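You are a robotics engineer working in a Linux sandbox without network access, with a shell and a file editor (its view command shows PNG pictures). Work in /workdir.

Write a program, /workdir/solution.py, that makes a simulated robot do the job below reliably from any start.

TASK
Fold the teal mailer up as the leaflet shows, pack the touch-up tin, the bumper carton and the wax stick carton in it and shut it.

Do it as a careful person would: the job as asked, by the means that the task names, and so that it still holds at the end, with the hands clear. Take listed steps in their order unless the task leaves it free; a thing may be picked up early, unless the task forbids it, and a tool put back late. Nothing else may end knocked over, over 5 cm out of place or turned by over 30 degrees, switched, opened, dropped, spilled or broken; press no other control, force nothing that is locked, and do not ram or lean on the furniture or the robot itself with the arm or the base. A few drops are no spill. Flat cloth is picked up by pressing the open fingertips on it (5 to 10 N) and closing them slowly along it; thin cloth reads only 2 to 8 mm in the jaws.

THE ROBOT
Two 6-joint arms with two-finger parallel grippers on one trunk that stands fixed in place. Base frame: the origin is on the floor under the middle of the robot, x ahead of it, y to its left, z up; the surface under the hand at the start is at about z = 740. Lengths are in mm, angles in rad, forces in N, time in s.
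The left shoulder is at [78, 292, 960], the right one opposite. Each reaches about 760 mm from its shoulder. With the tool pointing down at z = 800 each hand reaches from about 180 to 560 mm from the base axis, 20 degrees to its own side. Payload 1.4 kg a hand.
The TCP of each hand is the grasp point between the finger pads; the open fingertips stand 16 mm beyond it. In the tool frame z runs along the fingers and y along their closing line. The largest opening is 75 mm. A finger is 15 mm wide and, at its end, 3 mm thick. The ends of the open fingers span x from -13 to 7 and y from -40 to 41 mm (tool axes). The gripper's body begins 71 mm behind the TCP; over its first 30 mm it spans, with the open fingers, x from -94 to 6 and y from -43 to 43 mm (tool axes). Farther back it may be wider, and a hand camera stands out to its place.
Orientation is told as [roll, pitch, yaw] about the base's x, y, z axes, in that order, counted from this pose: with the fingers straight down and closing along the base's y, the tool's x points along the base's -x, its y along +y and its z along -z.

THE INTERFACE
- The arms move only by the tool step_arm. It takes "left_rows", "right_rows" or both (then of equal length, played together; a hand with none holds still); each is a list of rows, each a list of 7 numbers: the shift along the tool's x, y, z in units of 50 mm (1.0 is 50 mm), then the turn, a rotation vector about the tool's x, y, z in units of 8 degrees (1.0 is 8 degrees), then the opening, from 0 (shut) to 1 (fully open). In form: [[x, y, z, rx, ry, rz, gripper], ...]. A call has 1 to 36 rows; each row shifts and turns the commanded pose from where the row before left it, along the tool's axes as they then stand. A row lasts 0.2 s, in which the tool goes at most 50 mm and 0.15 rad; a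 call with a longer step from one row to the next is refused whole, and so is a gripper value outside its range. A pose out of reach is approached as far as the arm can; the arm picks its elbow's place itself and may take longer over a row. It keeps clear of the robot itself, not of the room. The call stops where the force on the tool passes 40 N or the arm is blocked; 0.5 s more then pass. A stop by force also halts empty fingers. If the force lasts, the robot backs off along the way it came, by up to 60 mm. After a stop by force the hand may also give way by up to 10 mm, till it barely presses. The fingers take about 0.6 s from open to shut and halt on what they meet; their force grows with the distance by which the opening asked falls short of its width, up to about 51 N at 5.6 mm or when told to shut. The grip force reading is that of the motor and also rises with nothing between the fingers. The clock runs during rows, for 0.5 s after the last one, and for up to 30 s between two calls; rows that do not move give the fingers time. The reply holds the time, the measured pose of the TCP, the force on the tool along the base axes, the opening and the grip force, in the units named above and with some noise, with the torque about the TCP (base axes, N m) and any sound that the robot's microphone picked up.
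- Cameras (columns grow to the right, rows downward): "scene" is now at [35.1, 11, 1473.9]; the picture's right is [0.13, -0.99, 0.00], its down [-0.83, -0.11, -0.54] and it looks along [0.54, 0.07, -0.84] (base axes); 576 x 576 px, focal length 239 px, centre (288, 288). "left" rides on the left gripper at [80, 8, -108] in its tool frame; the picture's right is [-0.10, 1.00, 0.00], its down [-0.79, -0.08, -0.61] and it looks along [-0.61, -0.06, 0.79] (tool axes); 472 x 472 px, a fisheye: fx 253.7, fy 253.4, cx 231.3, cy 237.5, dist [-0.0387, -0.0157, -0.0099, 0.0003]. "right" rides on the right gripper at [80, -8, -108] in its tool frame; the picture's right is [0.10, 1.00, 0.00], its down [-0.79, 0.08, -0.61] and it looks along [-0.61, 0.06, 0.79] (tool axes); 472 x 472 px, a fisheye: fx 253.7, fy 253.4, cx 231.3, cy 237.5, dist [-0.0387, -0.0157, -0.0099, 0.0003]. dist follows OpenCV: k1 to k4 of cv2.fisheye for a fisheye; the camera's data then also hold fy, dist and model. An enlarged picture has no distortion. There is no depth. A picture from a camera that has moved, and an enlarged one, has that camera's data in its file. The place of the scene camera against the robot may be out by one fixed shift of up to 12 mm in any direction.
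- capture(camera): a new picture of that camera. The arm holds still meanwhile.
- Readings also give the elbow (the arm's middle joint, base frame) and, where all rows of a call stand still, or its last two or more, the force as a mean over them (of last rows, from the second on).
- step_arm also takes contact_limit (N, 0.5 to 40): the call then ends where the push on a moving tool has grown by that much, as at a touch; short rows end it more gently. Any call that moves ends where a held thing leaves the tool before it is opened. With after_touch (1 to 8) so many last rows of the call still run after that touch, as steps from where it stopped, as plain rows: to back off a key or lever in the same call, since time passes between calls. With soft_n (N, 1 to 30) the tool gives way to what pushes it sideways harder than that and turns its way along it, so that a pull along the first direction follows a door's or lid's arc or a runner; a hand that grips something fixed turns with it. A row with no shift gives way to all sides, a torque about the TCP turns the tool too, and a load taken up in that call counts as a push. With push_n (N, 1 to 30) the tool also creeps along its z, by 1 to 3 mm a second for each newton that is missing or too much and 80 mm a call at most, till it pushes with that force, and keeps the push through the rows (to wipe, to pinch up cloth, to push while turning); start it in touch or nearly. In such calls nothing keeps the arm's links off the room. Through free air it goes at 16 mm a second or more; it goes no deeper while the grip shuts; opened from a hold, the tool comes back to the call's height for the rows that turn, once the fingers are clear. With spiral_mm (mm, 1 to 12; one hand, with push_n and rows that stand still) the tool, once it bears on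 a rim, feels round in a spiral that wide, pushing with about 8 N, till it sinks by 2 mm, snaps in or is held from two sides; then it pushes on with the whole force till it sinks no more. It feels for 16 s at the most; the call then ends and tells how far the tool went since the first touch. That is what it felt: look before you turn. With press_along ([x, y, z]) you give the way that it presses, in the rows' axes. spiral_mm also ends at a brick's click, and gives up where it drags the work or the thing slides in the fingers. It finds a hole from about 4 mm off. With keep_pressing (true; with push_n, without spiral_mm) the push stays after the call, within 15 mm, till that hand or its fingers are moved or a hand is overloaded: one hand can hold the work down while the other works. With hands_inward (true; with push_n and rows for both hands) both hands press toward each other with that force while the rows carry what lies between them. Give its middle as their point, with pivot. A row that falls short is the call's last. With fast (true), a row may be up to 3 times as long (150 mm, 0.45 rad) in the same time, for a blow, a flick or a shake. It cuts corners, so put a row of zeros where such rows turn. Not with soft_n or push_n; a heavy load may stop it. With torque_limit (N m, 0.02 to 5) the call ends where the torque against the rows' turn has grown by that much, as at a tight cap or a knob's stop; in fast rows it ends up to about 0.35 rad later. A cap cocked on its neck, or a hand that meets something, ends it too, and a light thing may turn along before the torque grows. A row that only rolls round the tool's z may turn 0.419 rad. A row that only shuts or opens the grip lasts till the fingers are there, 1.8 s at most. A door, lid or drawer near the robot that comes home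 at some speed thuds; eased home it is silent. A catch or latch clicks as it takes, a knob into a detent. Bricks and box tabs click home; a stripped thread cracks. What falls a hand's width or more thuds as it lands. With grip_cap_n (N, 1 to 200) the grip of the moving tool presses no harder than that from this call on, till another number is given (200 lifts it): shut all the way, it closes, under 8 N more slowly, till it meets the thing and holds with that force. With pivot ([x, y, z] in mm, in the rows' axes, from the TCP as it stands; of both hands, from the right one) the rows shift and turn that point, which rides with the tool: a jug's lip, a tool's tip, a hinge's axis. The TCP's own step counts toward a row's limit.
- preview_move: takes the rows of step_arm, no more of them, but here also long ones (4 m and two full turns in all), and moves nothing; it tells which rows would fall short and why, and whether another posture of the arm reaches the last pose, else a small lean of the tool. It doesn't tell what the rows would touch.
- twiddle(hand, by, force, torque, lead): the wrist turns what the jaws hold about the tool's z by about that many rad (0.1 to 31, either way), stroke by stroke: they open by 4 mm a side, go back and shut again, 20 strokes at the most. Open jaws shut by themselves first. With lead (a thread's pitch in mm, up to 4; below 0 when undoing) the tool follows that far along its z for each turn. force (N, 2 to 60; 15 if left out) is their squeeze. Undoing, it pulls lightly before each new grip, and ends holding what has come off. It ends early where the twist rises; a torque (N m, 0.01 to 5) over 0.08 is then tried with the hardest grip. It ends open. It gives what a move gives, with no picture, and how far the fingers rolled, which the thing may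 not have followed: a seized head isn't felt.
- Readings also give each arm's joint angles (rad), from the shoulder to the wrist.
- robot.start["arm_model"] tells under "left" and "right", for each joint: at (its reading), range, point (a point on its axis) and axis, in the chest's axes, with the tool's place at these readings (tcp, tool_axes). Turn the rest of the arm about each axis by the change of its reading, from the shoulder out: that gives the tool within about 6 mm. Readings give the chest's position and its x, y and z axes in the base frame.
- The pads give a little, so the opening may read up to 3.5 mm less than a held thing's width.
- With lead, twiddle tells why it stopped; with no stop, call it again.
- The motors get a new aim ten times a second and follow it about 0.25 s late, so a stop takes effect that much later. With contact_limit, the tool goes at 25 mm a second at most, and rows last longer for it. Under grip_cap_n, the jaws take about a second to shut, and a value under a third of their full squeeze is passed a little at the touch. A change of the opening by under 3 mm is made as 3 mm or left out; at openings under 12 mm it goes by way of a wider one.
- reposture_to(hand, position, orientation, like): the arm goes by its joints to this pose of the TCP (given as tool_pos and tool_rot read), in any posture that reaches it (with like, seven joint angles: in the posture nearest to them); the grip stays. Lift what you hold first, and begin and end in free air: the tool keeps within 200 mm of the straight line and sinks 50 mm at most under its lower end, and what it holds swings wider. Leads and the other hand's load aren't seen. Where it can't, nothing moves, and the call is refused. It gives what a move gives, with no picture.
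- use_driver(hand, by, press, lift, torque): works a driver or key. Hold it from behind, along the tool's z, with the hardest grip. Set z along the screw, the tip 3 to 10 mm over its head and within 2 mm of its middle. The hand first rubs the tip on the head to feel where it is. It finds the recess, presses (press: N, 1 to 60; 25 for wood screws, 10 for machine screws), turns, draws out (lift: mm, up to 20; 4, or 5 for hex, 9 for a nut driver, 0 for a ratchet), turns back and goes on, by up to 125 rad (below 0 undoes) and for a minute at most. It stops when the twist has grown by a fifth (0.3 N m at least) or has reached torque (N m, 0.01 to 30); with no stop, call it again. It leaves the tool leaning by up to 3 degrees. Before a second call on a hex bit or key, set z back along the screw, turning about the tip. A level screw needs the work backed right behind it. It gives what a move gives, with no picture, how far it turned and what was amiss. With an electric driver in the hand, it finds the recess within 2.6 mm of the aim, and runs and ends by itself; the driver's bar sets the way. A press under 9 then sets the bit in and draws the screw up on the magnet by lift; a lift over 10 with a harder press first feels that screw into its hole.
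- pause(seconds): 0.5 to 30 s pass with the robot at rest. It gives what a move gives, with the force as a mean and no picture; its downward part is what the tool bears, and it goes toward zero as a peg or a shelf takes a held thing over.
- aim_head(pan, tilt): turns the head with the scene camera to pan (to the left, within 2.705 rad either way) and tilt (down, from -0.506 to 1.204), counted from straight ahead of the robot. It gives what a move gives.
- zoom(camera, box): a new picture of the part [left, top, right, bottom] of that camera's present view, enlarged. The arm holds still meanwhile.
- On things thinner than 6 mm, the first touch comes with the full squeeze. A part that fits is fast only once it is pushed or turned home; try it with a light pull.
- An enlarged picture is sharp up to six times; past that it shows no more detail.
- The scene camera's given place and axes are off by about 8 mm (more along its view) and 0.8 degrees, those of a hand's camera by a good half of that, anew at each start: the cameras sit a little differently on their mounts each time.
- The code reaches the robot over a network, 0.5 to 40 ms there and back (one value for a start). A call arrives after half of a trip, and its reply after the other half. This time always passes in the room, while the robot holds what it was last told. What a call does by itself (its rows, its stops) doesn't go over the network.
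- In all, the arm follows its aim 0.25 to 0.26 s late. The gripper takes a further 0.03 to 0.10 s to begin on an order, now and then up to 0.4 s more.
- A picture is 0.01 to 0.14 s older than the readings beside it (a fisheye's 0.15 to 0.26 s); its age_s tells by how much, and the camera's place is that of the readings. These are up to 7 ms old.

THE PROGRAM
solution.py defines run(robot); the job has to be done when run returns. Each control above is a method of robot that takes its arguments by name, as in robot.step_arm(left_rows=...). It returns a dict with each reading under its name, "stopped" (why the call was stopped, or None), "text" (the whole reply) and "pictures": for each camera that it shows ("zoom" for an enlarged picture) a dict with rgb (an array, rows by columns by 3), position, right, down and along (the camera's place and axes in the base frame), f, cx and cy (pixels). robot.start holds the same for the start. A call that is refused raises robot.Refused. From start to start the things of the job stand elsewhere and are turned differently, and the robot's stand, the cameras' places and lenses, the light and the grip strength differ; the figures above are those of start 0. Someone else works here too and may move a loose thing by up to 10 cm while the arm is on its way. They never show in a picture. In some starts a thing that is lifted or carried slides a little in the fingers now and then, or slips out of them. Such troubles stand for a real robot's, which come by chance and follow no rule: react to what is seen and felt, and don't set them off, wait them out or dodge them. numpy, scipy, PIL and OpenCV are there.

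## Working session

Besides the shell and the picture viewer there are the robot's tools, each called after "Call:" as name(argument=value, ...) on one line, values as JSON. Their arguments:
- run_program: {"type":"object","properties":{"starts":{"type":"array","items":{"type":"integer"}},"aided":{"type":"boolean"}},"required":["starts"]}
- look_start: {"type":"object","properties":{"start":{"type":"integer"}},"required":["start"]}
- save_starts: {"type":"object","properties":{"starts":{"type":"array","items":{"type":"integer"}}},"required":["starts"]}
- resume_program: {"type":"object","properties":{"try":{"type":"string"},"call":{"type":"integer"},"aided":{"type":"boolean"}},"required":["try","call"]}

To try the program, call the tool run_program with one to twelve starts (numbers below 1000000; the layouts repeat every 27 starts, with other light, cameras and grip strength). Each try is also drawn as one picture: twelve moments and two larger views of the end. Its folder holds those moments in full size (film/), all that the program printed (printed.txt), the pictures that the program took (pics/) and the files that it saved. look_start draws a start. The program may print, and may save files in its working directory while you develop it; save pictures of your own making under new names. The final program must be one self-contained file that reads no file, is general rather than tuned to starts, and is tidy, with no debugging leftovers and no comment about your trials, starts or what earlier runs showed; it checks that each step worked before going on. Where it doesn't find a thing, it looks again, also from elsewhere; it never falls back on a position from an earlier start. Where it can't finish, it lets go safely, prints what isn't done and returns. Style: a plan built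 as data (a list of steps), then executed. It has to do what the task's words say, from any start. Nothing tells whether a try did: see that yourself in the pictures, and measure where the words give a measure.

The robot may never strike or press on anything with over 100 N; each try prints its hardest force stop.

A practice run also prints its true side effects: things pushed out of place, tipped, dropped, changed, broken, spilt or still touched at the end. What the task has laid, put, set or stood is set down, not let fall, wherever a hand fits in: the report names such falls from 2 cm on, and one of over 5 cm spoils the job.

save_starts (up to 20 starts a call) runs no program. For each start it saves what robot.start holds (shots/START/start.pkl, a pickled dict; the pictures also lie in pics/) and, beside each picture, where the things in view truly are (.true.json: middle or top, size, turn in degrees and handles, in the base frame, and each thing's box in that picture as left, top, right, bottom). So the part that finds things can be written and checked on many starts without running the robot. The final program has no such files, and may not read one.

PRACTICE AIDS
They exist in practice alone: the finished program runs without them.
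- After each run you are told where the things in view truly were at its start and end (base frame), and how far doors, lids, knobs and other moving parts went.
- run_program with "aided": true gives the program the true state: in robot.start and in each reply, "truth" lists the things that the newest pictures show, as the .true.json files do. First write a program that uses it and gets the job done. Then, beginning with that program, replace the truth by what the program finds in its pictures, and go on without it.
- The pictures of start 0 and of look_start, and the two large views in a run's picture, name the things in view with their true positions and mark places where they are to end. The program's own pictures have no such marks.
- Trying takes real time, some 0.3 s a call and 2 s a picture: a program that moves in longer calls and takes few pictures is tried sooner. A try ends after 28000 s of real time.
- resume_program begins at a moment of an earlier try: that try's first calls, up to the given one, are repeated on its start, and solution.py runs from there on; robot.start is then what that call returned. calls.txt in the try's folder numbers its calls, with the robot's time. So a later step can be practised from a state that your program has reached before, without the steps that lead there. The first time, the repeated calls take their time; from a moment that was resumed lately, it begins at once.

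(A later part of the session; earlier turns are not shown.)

```bash
cd /workdir && cat src/5_folding.py
```

```text
# ---- Holding the mailer ----

READY = Way((230, -30, 190), aim(300, 30, 180))
ASIDE = Way((430, 210, 210), aim(270, 10, 60))  # over the desk, out of the head camera's way


class Anchor:
    """A hand that presses the mailer onto the table. Spreading its fingers props the walls up from inside."""

    def __init__(self, hand, at, R, gap, force=22, approach=90, spread=None):
        self.hand, self.at, self.R, self.gap = hand, at, R, gap
        self.force, self.approach, self.spread = force, approach, spread
        self.roll = 0

    def over(self, height, back=0, **more):
        R = rotation(np.cross(self.R[:, 1], (0, 0, self.roll * DEG))) @ self.R
        return Way(vec(*self.at, height) - back * R[:, 2], R, **more)

    def pressing(self, share=1, against=(0, 0, 0)):
        return self.over(2, force=(.4 * against[0], -.4 * against[1], -self.force * share))

    def take(self, bot):
        self.roll = 0
        bot.go(self.hand, self.over(0, self.approach, gap=self.gap), settle=2)
        bot.look(self.hand)
        bot.go(self.hand, self.over(0, 25), settle=2)
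        bot.observe(self.hand, bot.view(self.hand), moved=1)
        bot.go(self.hand, self.over(3, 6, step=8), settle=0)
        if self.spread:
            bot.go(self.hand, self.over(8, gap=self.spread, step=2), settle=2, trim=1)
            bot.angles.update({wall: min(bot.angles[wall], 85) for wall in ('front', 'back')})
        bot.go(self.hand, self.over(2, step=3), *[self.pressing(t * t) for t in sweep(.2, 1, 8)])
        if self.gap >= 50:
            self.level(bot)

    def level(self, bot):
        """Rolls the hand until both fingers bear alike; round a single one the mailer would turn."""
        arm = bot.arms[self.hand]
        first = arm.off_centre()
        for _ in range(7):
            if abs(first) < 8 or first * arm.off_centre() < 0:
                break
            self.roll += .45 * np.sign(first)
            bot.go(self.hand, self.pressing(), settle=2)

    def release(self, bot):
        bot.go(self.hand, *[self.pressing(t * t) for t in np.linspace(.8, .2, 5)], self.over(6),
               self.over(10, gap=self.gap, step=2), self.over(0, self.approach))


def tuck_way(bot, gap, back=0, down=0, step=25, **creases):
    """The fingers round the tuck flap."""
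    X = fold({**bot.angles, **creases})['tuck']
    y, z = X[:3, 2], -X[:3, :3] @ (*cos_sin(50), 0)
    return Way(apply(X, (50, 251, 0)) - back * z, np.c_[np.cross(y, z), y, z], gap, (0, 0, -down),
               creases=creases, step=step)


class LidHold:
    """A hand that takes the upright tuck flap between its fingers and bears down on it."""

    def __init__(self, hand):
        self.hand = hand

    def take(self, bot):
        bot.go(self.hand, Way((150, -70, 170), aim(325, 28, 150), 50), settle=2)
        bot.look(self.hand, {'lid': 3, 'tuck': 3}, moved=3)
        bot.go(self.hand, tuck_way(bot, 50, 120), tuck_way(bot, 50), tuck_way(bot, 14), trim=3)
        bot.go(self.hand, tuck_way(bot, 0), settle=4)
        if bot.arms[self.hand].gap < .5:
            raise Trouble('the tuck flap is not between the fingers')
        bot.go(self.hand, tuck_way(bot, 0, down=3), tuck_way(bot, 0, down=6))

    def release(self, bot):
        bot.go(self.hand, tuck_way(bot, 0), tuck_way(bot, 20), tuck_way(bot, 40), tuck_way(bot, 40, 110))


def change_hold(bot, hold):
    """Ends the present hold, brings both hands to their sides of the mailer and takes the new hold."""
    if bot.hold:
        bot.go(OTHER[bot.hold.hand], READY, settle=0)
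        bot.hold.release(bot)
    if bot.site is not None and at_site(bot):
        bot.go('both', READY, settle=0)
    bot.hold = hold
    if hold:
        hold.take(bot)


def braced(bot, hand, *ways, **how):
    """Moves a hand while the one that holds the mailer down, if any, pushes back against it."""
    holding = {bot.hold.hand: [bot.hold.pressing(against=way.force) for way in ways]} if bot.hold else {}
    bot.move({hand: ways, **holding}, **how)


def firmly(bot, hand, ways, extra=(0, 0, 0), most=(5, 5, 5)):
    """Goes through waypoints one by one, leaning harder on whatever holds the hand back; gives that extra force."""
    for way in ways:
        way.force = way.force + extra
        braced(bot, hand, way, settle=0)
        if norm(bot.miss(hand)) > 20:
            raise Trouble('the card does not give way')
        extra = np.clip(extra - .15 * bot.miss(hand), -vec(*most), most)
    return extra


# ---- Raising the walls ----

EDGES = {'wing': (152.5, 186, 0), 'inner': (247.5, -5, 0)}


def edge_height(bot, hand, panel):
    return apply(bot.shape(hand, panel), EDGES[panel])[2] - HALF_CARD


def lift_edge(bot, hand, panel, goal, top, tilt=0):
    """Bends a flat wing or inner wall up to the angle `top`, and further, until its edge rests `goal` over the table.

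    The inner face of an open finger bears on the edge and keeps pushing along the panel while it swings up.
    """
    edge, loose = vec(*EDGES[panel]), {panel: 12}
    radius = edge[0] - (92.4 if panel == 'wing' else 177.2)
    bending = 1.05 * np.ptp(CORNERS[f'right {panel}'][:, 1]) / radius  # the force at which the crease gives
    moved = 2

    def way(angle, beyond=0, above=0, push=0, bend=0, down=0, deep=0, **more):
        c, s = cos_sin(angle)
        along, across = vec(c, 0, s), vec(-s, 0, c)
        at = edge + (-radius, 0, above - 1 + min(angle / 5, 2)) + (radius + beyond) * along
        R = aim(270, 8 + deep, 180) @ turn('y', -np.interp(angle, (10, 40), (0, tilt)))
        gap = np.interp(angle, (20, 60), (OPEN, 55))
        return Way(at, R, gap, bend * across - push * along - (0, 0, down), (3, -gap / 2, 16 - deep), **more)

    bot.go(hand, way(0, 9, 90))
    for _ in range(6):
        bot.go(hand, way(0, 12, 19 + edge_height(bot, hand, panel)), settle=2)
        bot.look(hand, loose if panel == 'wing' else {**loose, 'outer': 3, 'top': 3}, moved)
        height, moved = edge_height(bot, hand, panel), 2
        if height > goal:
            bot.go(hand, way(0, 20, 100))
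            return
        now = max(math.asin(height / radius) / DEG, 0)
        down, deep = (4, 0) if now < 3 else (0, min(height, 9))
        push = 8 if deep < 5 else 5
        bot.go(hand, way(now, 7, 8, deep=deep, step=7), way(now, 7, down=down / 2, deep=deep, step=3),
               way(now, 7, down=down, deep=deep), trim=0 if down else 2)
        braced(bot, hand, *[way(now, 7 - 7 * t, 0, (push + .75 * down) * t, 0, down, deep) for t in sweep(0, 1, 8)])
        braced(bot, hand, way(now, 0, 0, push + down / 2, 0, down / 2, deep), way(now, 0, 0, push, 0, down / 4, deep),
               settle=0)
        for low, high in itertools.pairwise(np.linspace(now, top, math.ceil((top - now) / 24) + 1)):
            braced(bot, hand, *[way(a, 0, 0, push, bending * min((a - now) / 15, 1), 0, deep, step=4, creases={panel: a})
                                for a in sweep(low, high, 4)], settle=0)
            if bot.miss(hand)[::2] @ cos_sin(high) < -18:  # the finger has slipped over the edge
                moved = 5
                break
        else:
            bot.wait(2)
            top += 4
        braced(bot, hand, way(high, 0, 0, 4, bending, deep=deep), way(high, deep=deep),
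               way(high, 10 + deep, deep=deep, step=8),
               way(high / 2, 14 + deep, deep=deep, creases={panel: max(now, (high - 12) / 2)}))
    raise Trouble('the edge would not come up')


def wing_way(back, out=24, below=0, gap=0, force=0, base=0, wing=33, **more):
    """The fingers round the lid's raised wing; `base` is how far the base stands up from the front crease."""
    give, crease = min(back / 3, 5), vec(0, -56.4, HALF_CARD)
    X = pose(turn('x', base), crease) @ pose(p=-crease)
    X = X @ fold({'back': back - give, 'lid': give, 'right wing': wing})['right wing']
    y, z = X[:3, 2], -X[:3, :3] @ (*cos_sin(np.interp(back + base, (0, 30, 100), (-15, 5, 45))), 0)
    return Way(apply(X, (92.4 + out, 186, -HALF_CARD - below)), np.c_[np.cross(y, z), y, z], gap, y * force,
               (3, -max(gap, 3) / 2, 16), **more)


def take_wing(bot, hand):
    """Slips a finger under the raised wing and pinches it lightly."""
    back = bot.angles['back']
    bot.go(hand, wing_way(back, 110, 0, 40, wing=45), wing_way(back, 85, 14, 40), settle=2)
    bot.look(hand, {'wing': 8, 'back': 6} if back > 5 else {'wing': 8})
    back = bot.angles['back'] + bot.angles['lid']
    room, droop = min(back / 3, 10), 60 * math.sin(max(33 - bot.angle(hand, 'wing'), 0) * DEG)
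    bot.go(hand, wing_way(back, 68, 8 + room + droop, 40, step=8), trim=2)
    bot.go(hand, wing_way(back, 40, 6 + room, 40, step=6),
           *[wing_way(back, 24, 3 + room * t, gap, step=4) for t, gap in ((1, 40), (.6, 26), (.1, 12))])
    bot.go(hand, wing_way(back), settle=6, grip_cap_n=12)
    if bot.arms[hand].gap < 1:
        raise Trouble('the wing is not between the fingers')


def leave_wing(bot, hand, back, base=0):
    bot.go(hand, wing_way(back, 24, 6, 20, base=base), wing_way(back, 24, 12, 36, base=base), settle=2, grip_cap_n=200)
    bot.go(hand, wing_way(back, 100, 14, 40, base=base, creases={'wing': 32}), settle=2)


def raise_back(bot, hand, top=104):
    """Swings the lid and the back wall up by a wing of the lid."""
    take_wing(bot, hand)
    bot.go(hand, *[wing_way(a, force=2, step=10, creases={'back': a, 'wing': 33})
                   for a in sweep(bot.angles['back'], top, 15)])
    bot.wait(3)
    bot.go(hand, *[wing_way(a, creases={'back': a}) for a in sweep(top, .47 * top, 5)])
    leave_wing(bot, hand, .47 * top)
    bot.look(hand, {'back': 10, 'lid': 6, 'wing': 8})


def raise_front(bot, hand, top=60):
    """Swings the rest of the blank up round the front wall, which is held flat; laid down again, that stands up."""
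    take_wing(bot, hand)
    back, rest = bot.angles['back'], .4 * top
    for low, high in ((0, 25), (25, top)):
        bot.go(hand, *[wing_way(back - min(a / 3, 6), force=1.5, base=a, step=10) for a in sweep(low, high, 6)])
    bot.wait(4)
    bot.go(hand, *[wing_way(back + 4, base=a) for a in sweep(top, rest, 3)])
    leave_wing(bot, hand, back + 4, rest)
    bot.hold.release(bot)
    bot.hold, bot.angles['front'] = None, rest
    bot.look(OTHER[hand], {'front': 10, 'back': 6}, moved=6)


def back_way(angle, clear=0, u=78, **more):
    """A shut finger behind the lid, when the back wall has this angle."""
    radius, (c, s), off = np.interp(angle, (0, 40, 120, 150), (128, 120, 120, 105)), cos_sin(angle), clear + 5
    yaw = np.interp(angle, (0, 15, 50, 90, 150), (-22, -18, -5, 5, 0))
    return Way((u, 56.5 + radius * c + off * s, max(5, radius * s - off * c)), turn('z', yaw) @ aim(270, 56, 180), 0, **more)


def press_wall(bot, hand, wall, u, R):
    """Presses a wall that lies folded over the base down hard, so that its crease sets at a right angle."""
    sign = 1 if wall == 'back' else -1

    def way(angle, force):
        c, s = cos_sin(angle)
        return Way((u, sign * (56.4 + 57 * c + 4.5 * s), 57 * s - 4.5 * c), R, 0, (0, -sign * min(.6 * force, 4), -force))

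    def reached():
        _, v, z = bot.where(hand)
        return math.atan2(z - HALF_CARD - 3, sign * v - 56.4) / DEG

    bot.go(hand, *map(way, np.linspace(141, 150, 12), np.linspace(3, 23, 12)), settle=10)
    for force in (25.5, 26.5, 28, 30):
        bot.go(hand, way(152, force), settle=12)
        if reached() > 165:
            break
    bot.wait(3)
    bot.angles.update({f'{h} {wall} ear': np.interp(reached(), (145, 154, 166), (0, -15, -41)) for h in HANDS})
    bot.go(hand, *[way(152, force * t) for t in (.8, .6, .4, .2)], way(145, 0))


def crease_back(bot, hand):
    """A shut finger bends the back wall over by the lid, then slides down onto the wall and presses it."""
    def way(angle, radius, u, R, force=0):
        c, s = cos_sin(angle)
        return Way((u, 56.5 + radius * c + 5 * s, radius * s - 5 * c), R, 0, (0, -s * force, c * force),
                   creases={'back': angle}, step=12)

    over = ((114, 115, 78, aim(295, 45, 195)), (131, 100, 62, aim(305, 30, 215)),
            (139, 80, 48, aim(310, 18, 208)), (142, 60, 40, aim(310, 14, 205)))
    bot.go(hand, back_way(bot.angles['back'], 15, 200), back_way(bot.angles['back'], 15, 170), settle=2)
    bot.look(hand, {'back': 8})
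    now = bot.angles['back']
    bot.go(hand, back_way(now, 15))
    bot.go(hand, *[back_way(a, creases={'back': a}) for a in sweep(now, 100, 5)])
    for angle, radius, u, R in over:
        bot.go(hand, way(angle, radius, u, R, 2 * (radius > 90)), settle=0)
    press_wall(bot, hand, 'back', u, R)
    bot.go(hand, *[way(angle - 5, *rest) for angle, *rest in over[::-1]], back_way(100, creases={'back': 96}),
           back_way(84), back_way(84, 0, 180), settle=2)
    bot.look(hand, {'back': 10, 'lid': 6, 'left back ear': 12, 'right back ear': 12})


def push_wing(bot, hand, out, goal):
    """Pushes on a wing of the lid from in front, `out` from its crease, until the creases have the angles `goal`."""
    def way(share, clear=0, aside=0, **more):
        creases = {name: now[name] + (angle - now[name]) * share for name, angle in goal.items()}
        at = apply(bot.shape(hand, 'wing', **creases), (92.4 + out, 186, HALF_CARD + 4 + clear))
        return Way(at + (aside, 0, 0), aim(350, 48, 112), 0, creases=creases, **more)

    now = {name: bot.angle(hand, name) for name in goal}
    bot.go(hand, way(0, 25, 70), way(0, 22), settle=2)
    bot.look(hand, {'back': 4, 'lid': 3, 'wing': 6})
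    now = {name: bot.angle(hand, name) for name in goal}
    bot.go(hand, way(0, 4), *[way(t, step=8) for t in sweep(0, 1, 4)], settle=5)
    bot.go(hand, way(.5, step=10), way(0, 15), settle=2)
    bot.angles.update(sided(hand, way(.7).creases))
    bot.look(hand, {'back': 8, 'lid': 5, 'wing': 12})


def crease_front(bot, hand, u=-48):
    """A shut finger takes the raised front wall by its edge, near the holding hand, bends it over and presses it."""
    def way(angle, clear=0, force=0, **more):
        (c, s), (cos, sin), off = cos_sin(angle), cos_sin(max(angle, 90)), clear + 4.5
        R = aim(350, np.interp(angle, (60, 140), (14, 25)), np.interp(angle, (60, 140), (150, 133)))
        at = u, -56.4 - 69 * c + 12 * cos - off * sin, max(69 * s - 12 * sin - off * cos, 4)
        return Way(at, R, 0, (0, force * s, force * c), **more)

    first = way(bot.angles['front'], 8)
    bot.go(hand, first.moved((0, 0, 90)), first.moved((0, 0, 30)), settle=2)
    bot.look(hand, {'front': 8})
    now = bot.angles['front']
    bot.go(hand, way(now, 8, step=8), way(now))
    for goal in (90, 115, 140):
        if (now := bot.angles['front']) < goal:
            braced(bot, hand, *[way(a, force=3, step=10, creases={'front': a}) for a in sweep(now, goal, 6)], settle=0)
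        if norm(bot.miss(hand)) > 9:  # the push has turned the mailer
            bot.wait(.5)
            bot.observe(hand, bot.view(hand), {'front': 8}, moved=8)
    press_wall(bot, hand, 'front', u, way(140).R)
    braced(bot, hand, *[way(a, creases={'front': max(a, 96)}) for a in sweep(145, 82, 5)])
    bot.go(hand, way(82, 5).moved((0, 0, 60)), settle=2)
    bot.look(hand, {'front': 8, 'left front ear': 12, 'right front ear': 12})


def straighten(bot, hand, wall):
    """Pushes the front or the back wall upright from outside; any further, and it would bar the inner wall's way."""
    def way(angle, clear=0, away=0, force=0, **more):
        if wall == 'back':
            return back_way(angle, clear, 78 + .9 * away, force=(0, -force, 0), **more)
        R, at = aim(270, 56, 180), vec(90, -77.5 - 69 * cos_sin(angle)[0] - clear, 49)
        return Way(at - away * R[:, 2], R, 0, (0, force, 0), **more)

    near, top = (100, 88) if wall == 'back' else (60, 87)
    bot.go(hand, way(bot.angles[wall], 14, 150), way(bot.angles[wall], 14, near), settle=2)
    bot.look(hand, {wall: 6})
    for _ in range(3):
        now = bot.angles[wall]
        if now > 86.5:
            break
        bot.go(hand, way(now, 14), way(now, 3, step=6))
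        firmly(bot, hand, [way(a, force=1, creases={wall: min(a, 88)}) for a in (*sweep(now, top, 3), top)])
        bot.go(hand, way(top), way(80, 10, step=6), way(80, 10, near), settle=2)
        bot.look(hand, {wall: 6})
        top += 88.5 - bot.angles[wall]
    bot.go(hand, way(80, 10, 150))


# ---- Ears, wings and side walls ----

Flap = namedtuple('Flap', 'crease v radii aims clear top force pushes_from loose')
LOW_AIMS = ((275, 58, 178), (270, 58, 172), (270, 58, 165), (275, 58, 170))
HIGH_AIMS = ((280, 58, 180), (272, 58, 148), (270, 56, 110), (270, 54, 100))
FLAPS = {'front ear': Flap(100, -78.4, (44, 33, 42), LOW_AIMS, 12, 155, 1.2, 100, {'front': 4}),
         'back ear': Flap(100, 85.4, (44, 33, 42), HIGH_AIMS, 12, 155, 1.2, 100, {'back': 4}),
         'wing': Flap(92.4, 186, (46, 38, 46), HIGH_AIMS, 14, 160, 2, 15, {'lid': 3})}


def fold_flap(bot, hand, name):
    """A shut finger sweeps an ear or a wing round its crease, far enough that it springs back to a right angle."""
    flap = FLAPS[name]

    def way(angle, clear=0, back=0, force=0, **more):
        X = bot.shape(hand, name, **{name: angle})
        R = aim(*[np.interp(angle, (0, 45, 90, 150), values) for values in zip(*flap.aims)])
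        off = HALF_CARD + 4 + clear + np.interp(angle, (-45, 0), (8, 0))
        at = apply(X, (flap.crease + np.interp(angle, (0, 90, 140), flap.radii), flap.v, -off))
        return Way(at - back * R[:, 2], R, 0, X[:3, 2] * force, **more)

    now = bot.angle(hand, name)
    bot.go(hand, way(now, flap.clear, 130), way(now, flap.clear, 55), settle=2)
    bot.look(hand, {name: 6, **flap.loose})
    now, rest = bot.angle(hand, name), .575 * flap.top
    bot.go(hand, way(now, 12, step=12))
    stops = [now] + [a for a in (min(now + 50, 50), 95) if a > now + 5] + [flap.top]
    for low, high in itertools.pairwise(stops):
        bot.go(hand, *[way(a, force=flap.force * (a > flap.pushes_from), step=8, creases={name: a})
                       for a in sweep(low, high, 5)])
    bot.wait(3)
    bot.go(hand, *[way(a, step=10, creases={name: max(a, rest)}) for a in sweep(flap.top, rest - 10, 5)],
           way(rest - 10, 6, 40), way(rest - 10, 6, 70), settle=2)
    bot.look(hand, {name: 10, **flap.loose})


def turn_side(bot, hand, v):
    """Raises a side wall; one finger then holds it up while the other turns the inner wall over the ears."""
    def creases(outer, bend):
        top = np.interp(bend, (40, 55, 125, 140), (8, 15, 80, 88))
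        return {'outer': outer, 'top': top, 'inner': bend - top}

    def point(outer, bend, along, off=0):
        return apply(bot.shape(hand, 'inner', **creases(outer, bend)), (179.2 + along, v, -HALF_CARD - off))

    def way(at, lean=57, gap=0, inward=0, down=0, **more):
        return Way(at, turn('y', lean) @ aim(270, 30, 90), gap, (-inward, 0, -down), (2, gap / 2, 16), **more)

    def rising(outer, along, gap, bend=40):
        inward, up = 2.5 * cos_sin(65 - outer)
        return way(point(outer, bend, along, 1), 57, gap, inward, -up, step=8, creases=creases(outer, bend))

    def turning(bend, along):
        at = point(90, bend, along)
        span = at - (104.8, v, min(np.interp(bend, (55, 125), (60, 54)), at[2]))  # from the finger on the outer wall
        inward, down = (np.interp(bend, (55, 90, 125, 150, 180), x) for x in ((6.5, 4.5, 2.5, 1, 0), (3, 7, 6.5, 4, 2)))
        return way(at, math.atan2(span[2], -span[0]) / DEG, norm(span) + np.interp(bend, (115, 137), (4, 0)),
                   inward, down, step=8, creases=creases(90, bend))

    def embracing(outer):
        at = apply(bot.shape(hand, 'outer', outer=outer), (157, v, -HALF_CARD))
        return way(at + turn('y', 57) @ (-OPEN, 0, 0), 57, OPEN, 2, step=8, creases={'outer': outer})

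    outer, bend = bot.angle(hand, 'outer'), bot.angle(hand, 'top') + bot.angle(hand, 'inner')
    rises = [rising(*x) for x in ((8, 12, 0), (20, 12, 0), (35, 12, 0), (50, 12, 0), (63, 12, 6), (74, 12, 16),
                                  (83, 12, 26, 48)) if x[0] > min(outer, 60) - 10]
    turns = [turning(*x) for x in ((55, 12), (70, 12), (81, 13), (92, 14), (103, 15), (114, 16), (125, 17), (135, 22),
                                   (139, 33), (140, 45), (141, 48), (153, 48), (163, 48)) if x[0] > min(bend, 125) - 10]
    if outer < 15:  # under the raised edge
        u, _, z = apply(bot.shape(hand, 'inner'), EDGES['inner'])
        bot.go(hand, way((290, v, 90)), way((max(u, 230) + 12, v, 24), step=15), settle=2)
        bot.go(hand, way((max(u, 230) + 12, v, 7.5), step=4), trim=3)
        bot.go(hand, way((max(u - z / 2, 200), v, 8), step=5), way(point(0, 50, 30, 1), step=5),
               way(point(0, 50, 12, 1), step=5))
    else:  # up to a wall that has sprung half open
        if bend > 80:
            rises = [embracing(angle) for angle in np.linspace(outer - 8, 88, 5)]
        bot.go(hand, rises[0].moved((70, 0, 70)), rises[0].moved((45, 0, 0)), rises[0].moved((0, 0, 0), 6))
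    firmly(bot, hand, turns, firmly(bot, hand, rises))


def roll_side(bot, hand, v=-8):
    """Rolls a side wall over the ears, pinches its two layers and wipes down them until both tabs have clicked."""
    def way(z, gap, down=0, u=100, **more):
        return Way((u, v, z), aim(270, 30, 90), gap, (0, 0, -down), **more)

    if bot.angle(hand, 'outer') > 80 and bot.angle(hand, 'top') + bot.angle(hand, 'inner') > 150:
        bot.go(hand, way(110, 50).moved((0, -40, 0)), way(75, 50, u=92), way(28, 50, u=92, step=8))
    else:
        bot.clicks = 0
        turn_side(bot, hand, v)
    bot.go(hand, way(28, 20, u=98, step=3), way(30, 0), settle=8, grip_cap_n=28)
    for grip in (8, 11, 14):
        bot.go(hand, way(30, 14, step=3), settle=3, grip_cap_n=200)
        bot.go(hand, way(30, 0), settle=8, grip_cap_n=grip)
        for z, down in ((26, 5), (22, 10), (19, 14), (18, 17)):
            bot.go(hand, way(z, 0, down, step=2), settle=4)
            if bot.clicks > 1 or bot.where(hand)[2] < 17:
                break
        z = bot.where(hand)[2]
        bot.go(hand, *[way(z, 0, down * t) for t in (.75, .5, .25, 0)], settle=2)
        bot.go(hand, way(z, 16), settle=3)
        if bot.clicks > 1:
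            bot.latched.add(hand)
            bot.angles.update(bot.fast())
            break
    bot.go(hand, way(28, 24, u=99), settle=2, grip_cap_n=200)
    bot.go(hand, way(100, 24, u=99).moved((0, -40, 0)), settle=2)


# ---- Shutting the lid ----

def straddle_way(bot, lid, tuck, clear=0, force=(0, 0, 0), lean=36):
    """The open fingers astride the corner between lid and tuck flap; the deeper they sit, the more the flap bends."""
    X, gap = fold({**bot.angles, 'lid': lid, 'tuck': tuck})['tuck'], np.interp(tuck, (90, 112), (57, 48)) + clear
    R = turn('x', np.clip(lid - 15, -6, 34)) @ aim(0, np.interp(lid, (10, 55), (lean, 30)), 180)
    return Way(apply(X, (0, 283, -HALF_CARD - clear)), R, gap, force, (2, -np.sign(R[1, 1]) * gap / 2, 16),
               {'lid': lid, 'tuck': tuck}, 6)


def lid_way(bot, lid, tilt=5, gap=70, force=0, clear=0):
    """The rear one of the open fingers on the lid."""
    X, R = fold({**bot.angles, 'lid': lid})['lid'], turn('x', tilt) @ aim(0, 28, 180)
    tip = 2, np.sign(R[1, 1]) * gap / 2, 16
    return Way(apply(X, (0, 195, -HALF_CARD - clear)), R, gap, X[:3, 2] * force, tip, {'lid': lid}, 5)


def tucked_in(bot):
    """Whether the tuck flap's end lies behind the front wall."""
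    _, v, z = apply(fold(bot.angles)['tuck'], (0, 298, 0))
    return v > -62 and z < 64


def over_box(bot, hand):
    return bot.where(hand)[0] < 60


def look_at_lid(bot, hand):
    """Looks at the lid and the tuck flap from the side, wherever they have sprung to."""
    bot.go(hand, Way((175, -45, 150), aim(340, 45, 170), 50), settle=2)
    bot.angles = rescan([bot.view(hand)], bot.mailer, bot.angles, ['lid'])
    if bot.angles['lid'] < 60:  # nothing holds the flap
        bot.angles['tuck'] = min(bot.angles['tuck'], 58)
    bot.look(hand, {'lid': 6, 'tuck': 10}, moved=5)


def straddle(bot, hand):
    """Comes down astride the bent tuck flap and bears on it."""
    over = straddle_way(bot, bot.angles['lid'], bot.angles['tuck'], 8, lean=46)
    bot.go(hand, over.moved((150, 0, 45)), over.moved((0, 0, 32)), settle=2)
    bot.look(hand, {'lid': 5, 'tuck': 5}, enough=.4)  # the lid shows only edge on
    lid, tuck = bot.angles['lid'], bot.angles['tuck']
    bot.go(hand, straddle_way(bot, lid, tuck, 8), straddle_way(bot, lid, tuck, 3), trim=2)
    bot.go(hand, straddle_way(bot, lid, tuck, force=turn('x', lid) @ (0, 0, -4)), settle=2, grip_cap_n=12)
    bot.go(hand, straddle_way(bot, lid, tuck + 4, force=turn('x', lid) @ (0, 1.5, -5)), settle=2)


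def bend_tuck(bot, hand):
    """The hand that holds the tuck flap bends it and hands it to the other."""
    lid = max(bot.angles['lid'], 0) + 2
    for tuck in sweep(bot.angles['tuck'], np.clip(90 - lid, 66, 82), 4):
        way = tuck_way(bot, 0, down=5, step=8, lid=max(min(lid, 5), lid - 4), tuck=tuck)
        way.force[1] = .5
        bot.go(hand, way)
        if norm(bot.miss(hand)) > 22:
            raise Trouble('the tuck flap does not bend')
    straddle(bot, OTHER[hand])
    bot.go(hand, tuck_way(bot, 0), tuck_way(bot, 28), settle=3)
    out = tuck_way(bot, 28, 42, step=10)
    bot.go(hand, out, out.moved((75, 0, 10), 15), out.moved((130, 0, 30)), READY)
    bot.hold = None


def tuck_in(bot, hand, clearing=113):
    """Bends the tuck flap until it clears the front wall, and swings the lid down, with a look after each stage."""
    def way(lid, tuck):
        inward, forward = np.interp(tuck, (90, 110), (4, 2.5)), np.interp(tuck, (90, 110), (-1.5, 1.5))
        return straddle_way(bot, lid, tuck, force=turn('x', lid) @ (0, -forward, -inward))

    if not over_box(bot, hand):
        straddle(bot, hand)
    aimed, extra = clearing - 3, (0, 0, 0)
    for stage in range(18):
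        seen = bot.observe(hand, bot.view(hand), {'lid': 5, 'tuck': 5}, moved=3, enough=.25)
        lid, tuck = bot.angles['lid'], bot.angles['tuck']
        if seen and tucked_in(bot):
            break
        if not seen or tuck < np.interp(lid, (45, 62), (55, 100)):
            raise Trouble('the tuck flap has slipped from the fingers')
        if stage and tuck > 95:
            aimed += np.interp(tuck - clearing, (-8, 2, 12), (4, -1, -10))
        if tuck < clearing - 5:
            goal = min(aimed, tuck + 28)
            path = zip(sweep(lid, min(lid + 3, 52), 5), [*sweep(tuck, goal, 4), goal])
        else:
            path = [(angle, aimed) for angle in sweep(lid, lid + np.clip(62 - lid, 4, 15), 4)]
        extra = firmly(bot, hand, [way(*angles) for angles in path], extra, most=(1, 1, 5))  # or the box would slide
    else:
        raise Trouble('the tuck flap would not go in')
    bot.go(hand, lid_way(bot, 66, 28, 54, 5), lid_way(bot, 70, 15, 70, 5), settle=2, grip_cap_n=200)
    bot.angles['tuck'] = 106


def press_home(bot, hand):
    """A finger presses the lid shut; then both hands leave the box, to see that it stays so."""
    now = bot.angles['lid']
    if not over_box(bot, hand):
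        over = lid_way(bot, now, clear=50)
        bot.go(hand, over.moved((120, 0, 20)), over.moved((0, 0, 0)), lid_way(bot, now, clear=5))
    for lid, force in ((max(now, 76), 5), (max(now, 84), 5), (90, 6), (92, 7)):
        bot.go(hand, lid_way(bot, lid, force=force), settle=3)
    bot.wait(3)
    bot.go(hand, lid_way(bot, 90, force=4), *[lid_way(bot, 90, clear=x) for x in (0, 10, 60)], settle=3)
    bot.angles['tuck'] = 88
    change_hold(bot, None)
    bot.wait(8)
    look_at_lid(bot, hand)
```

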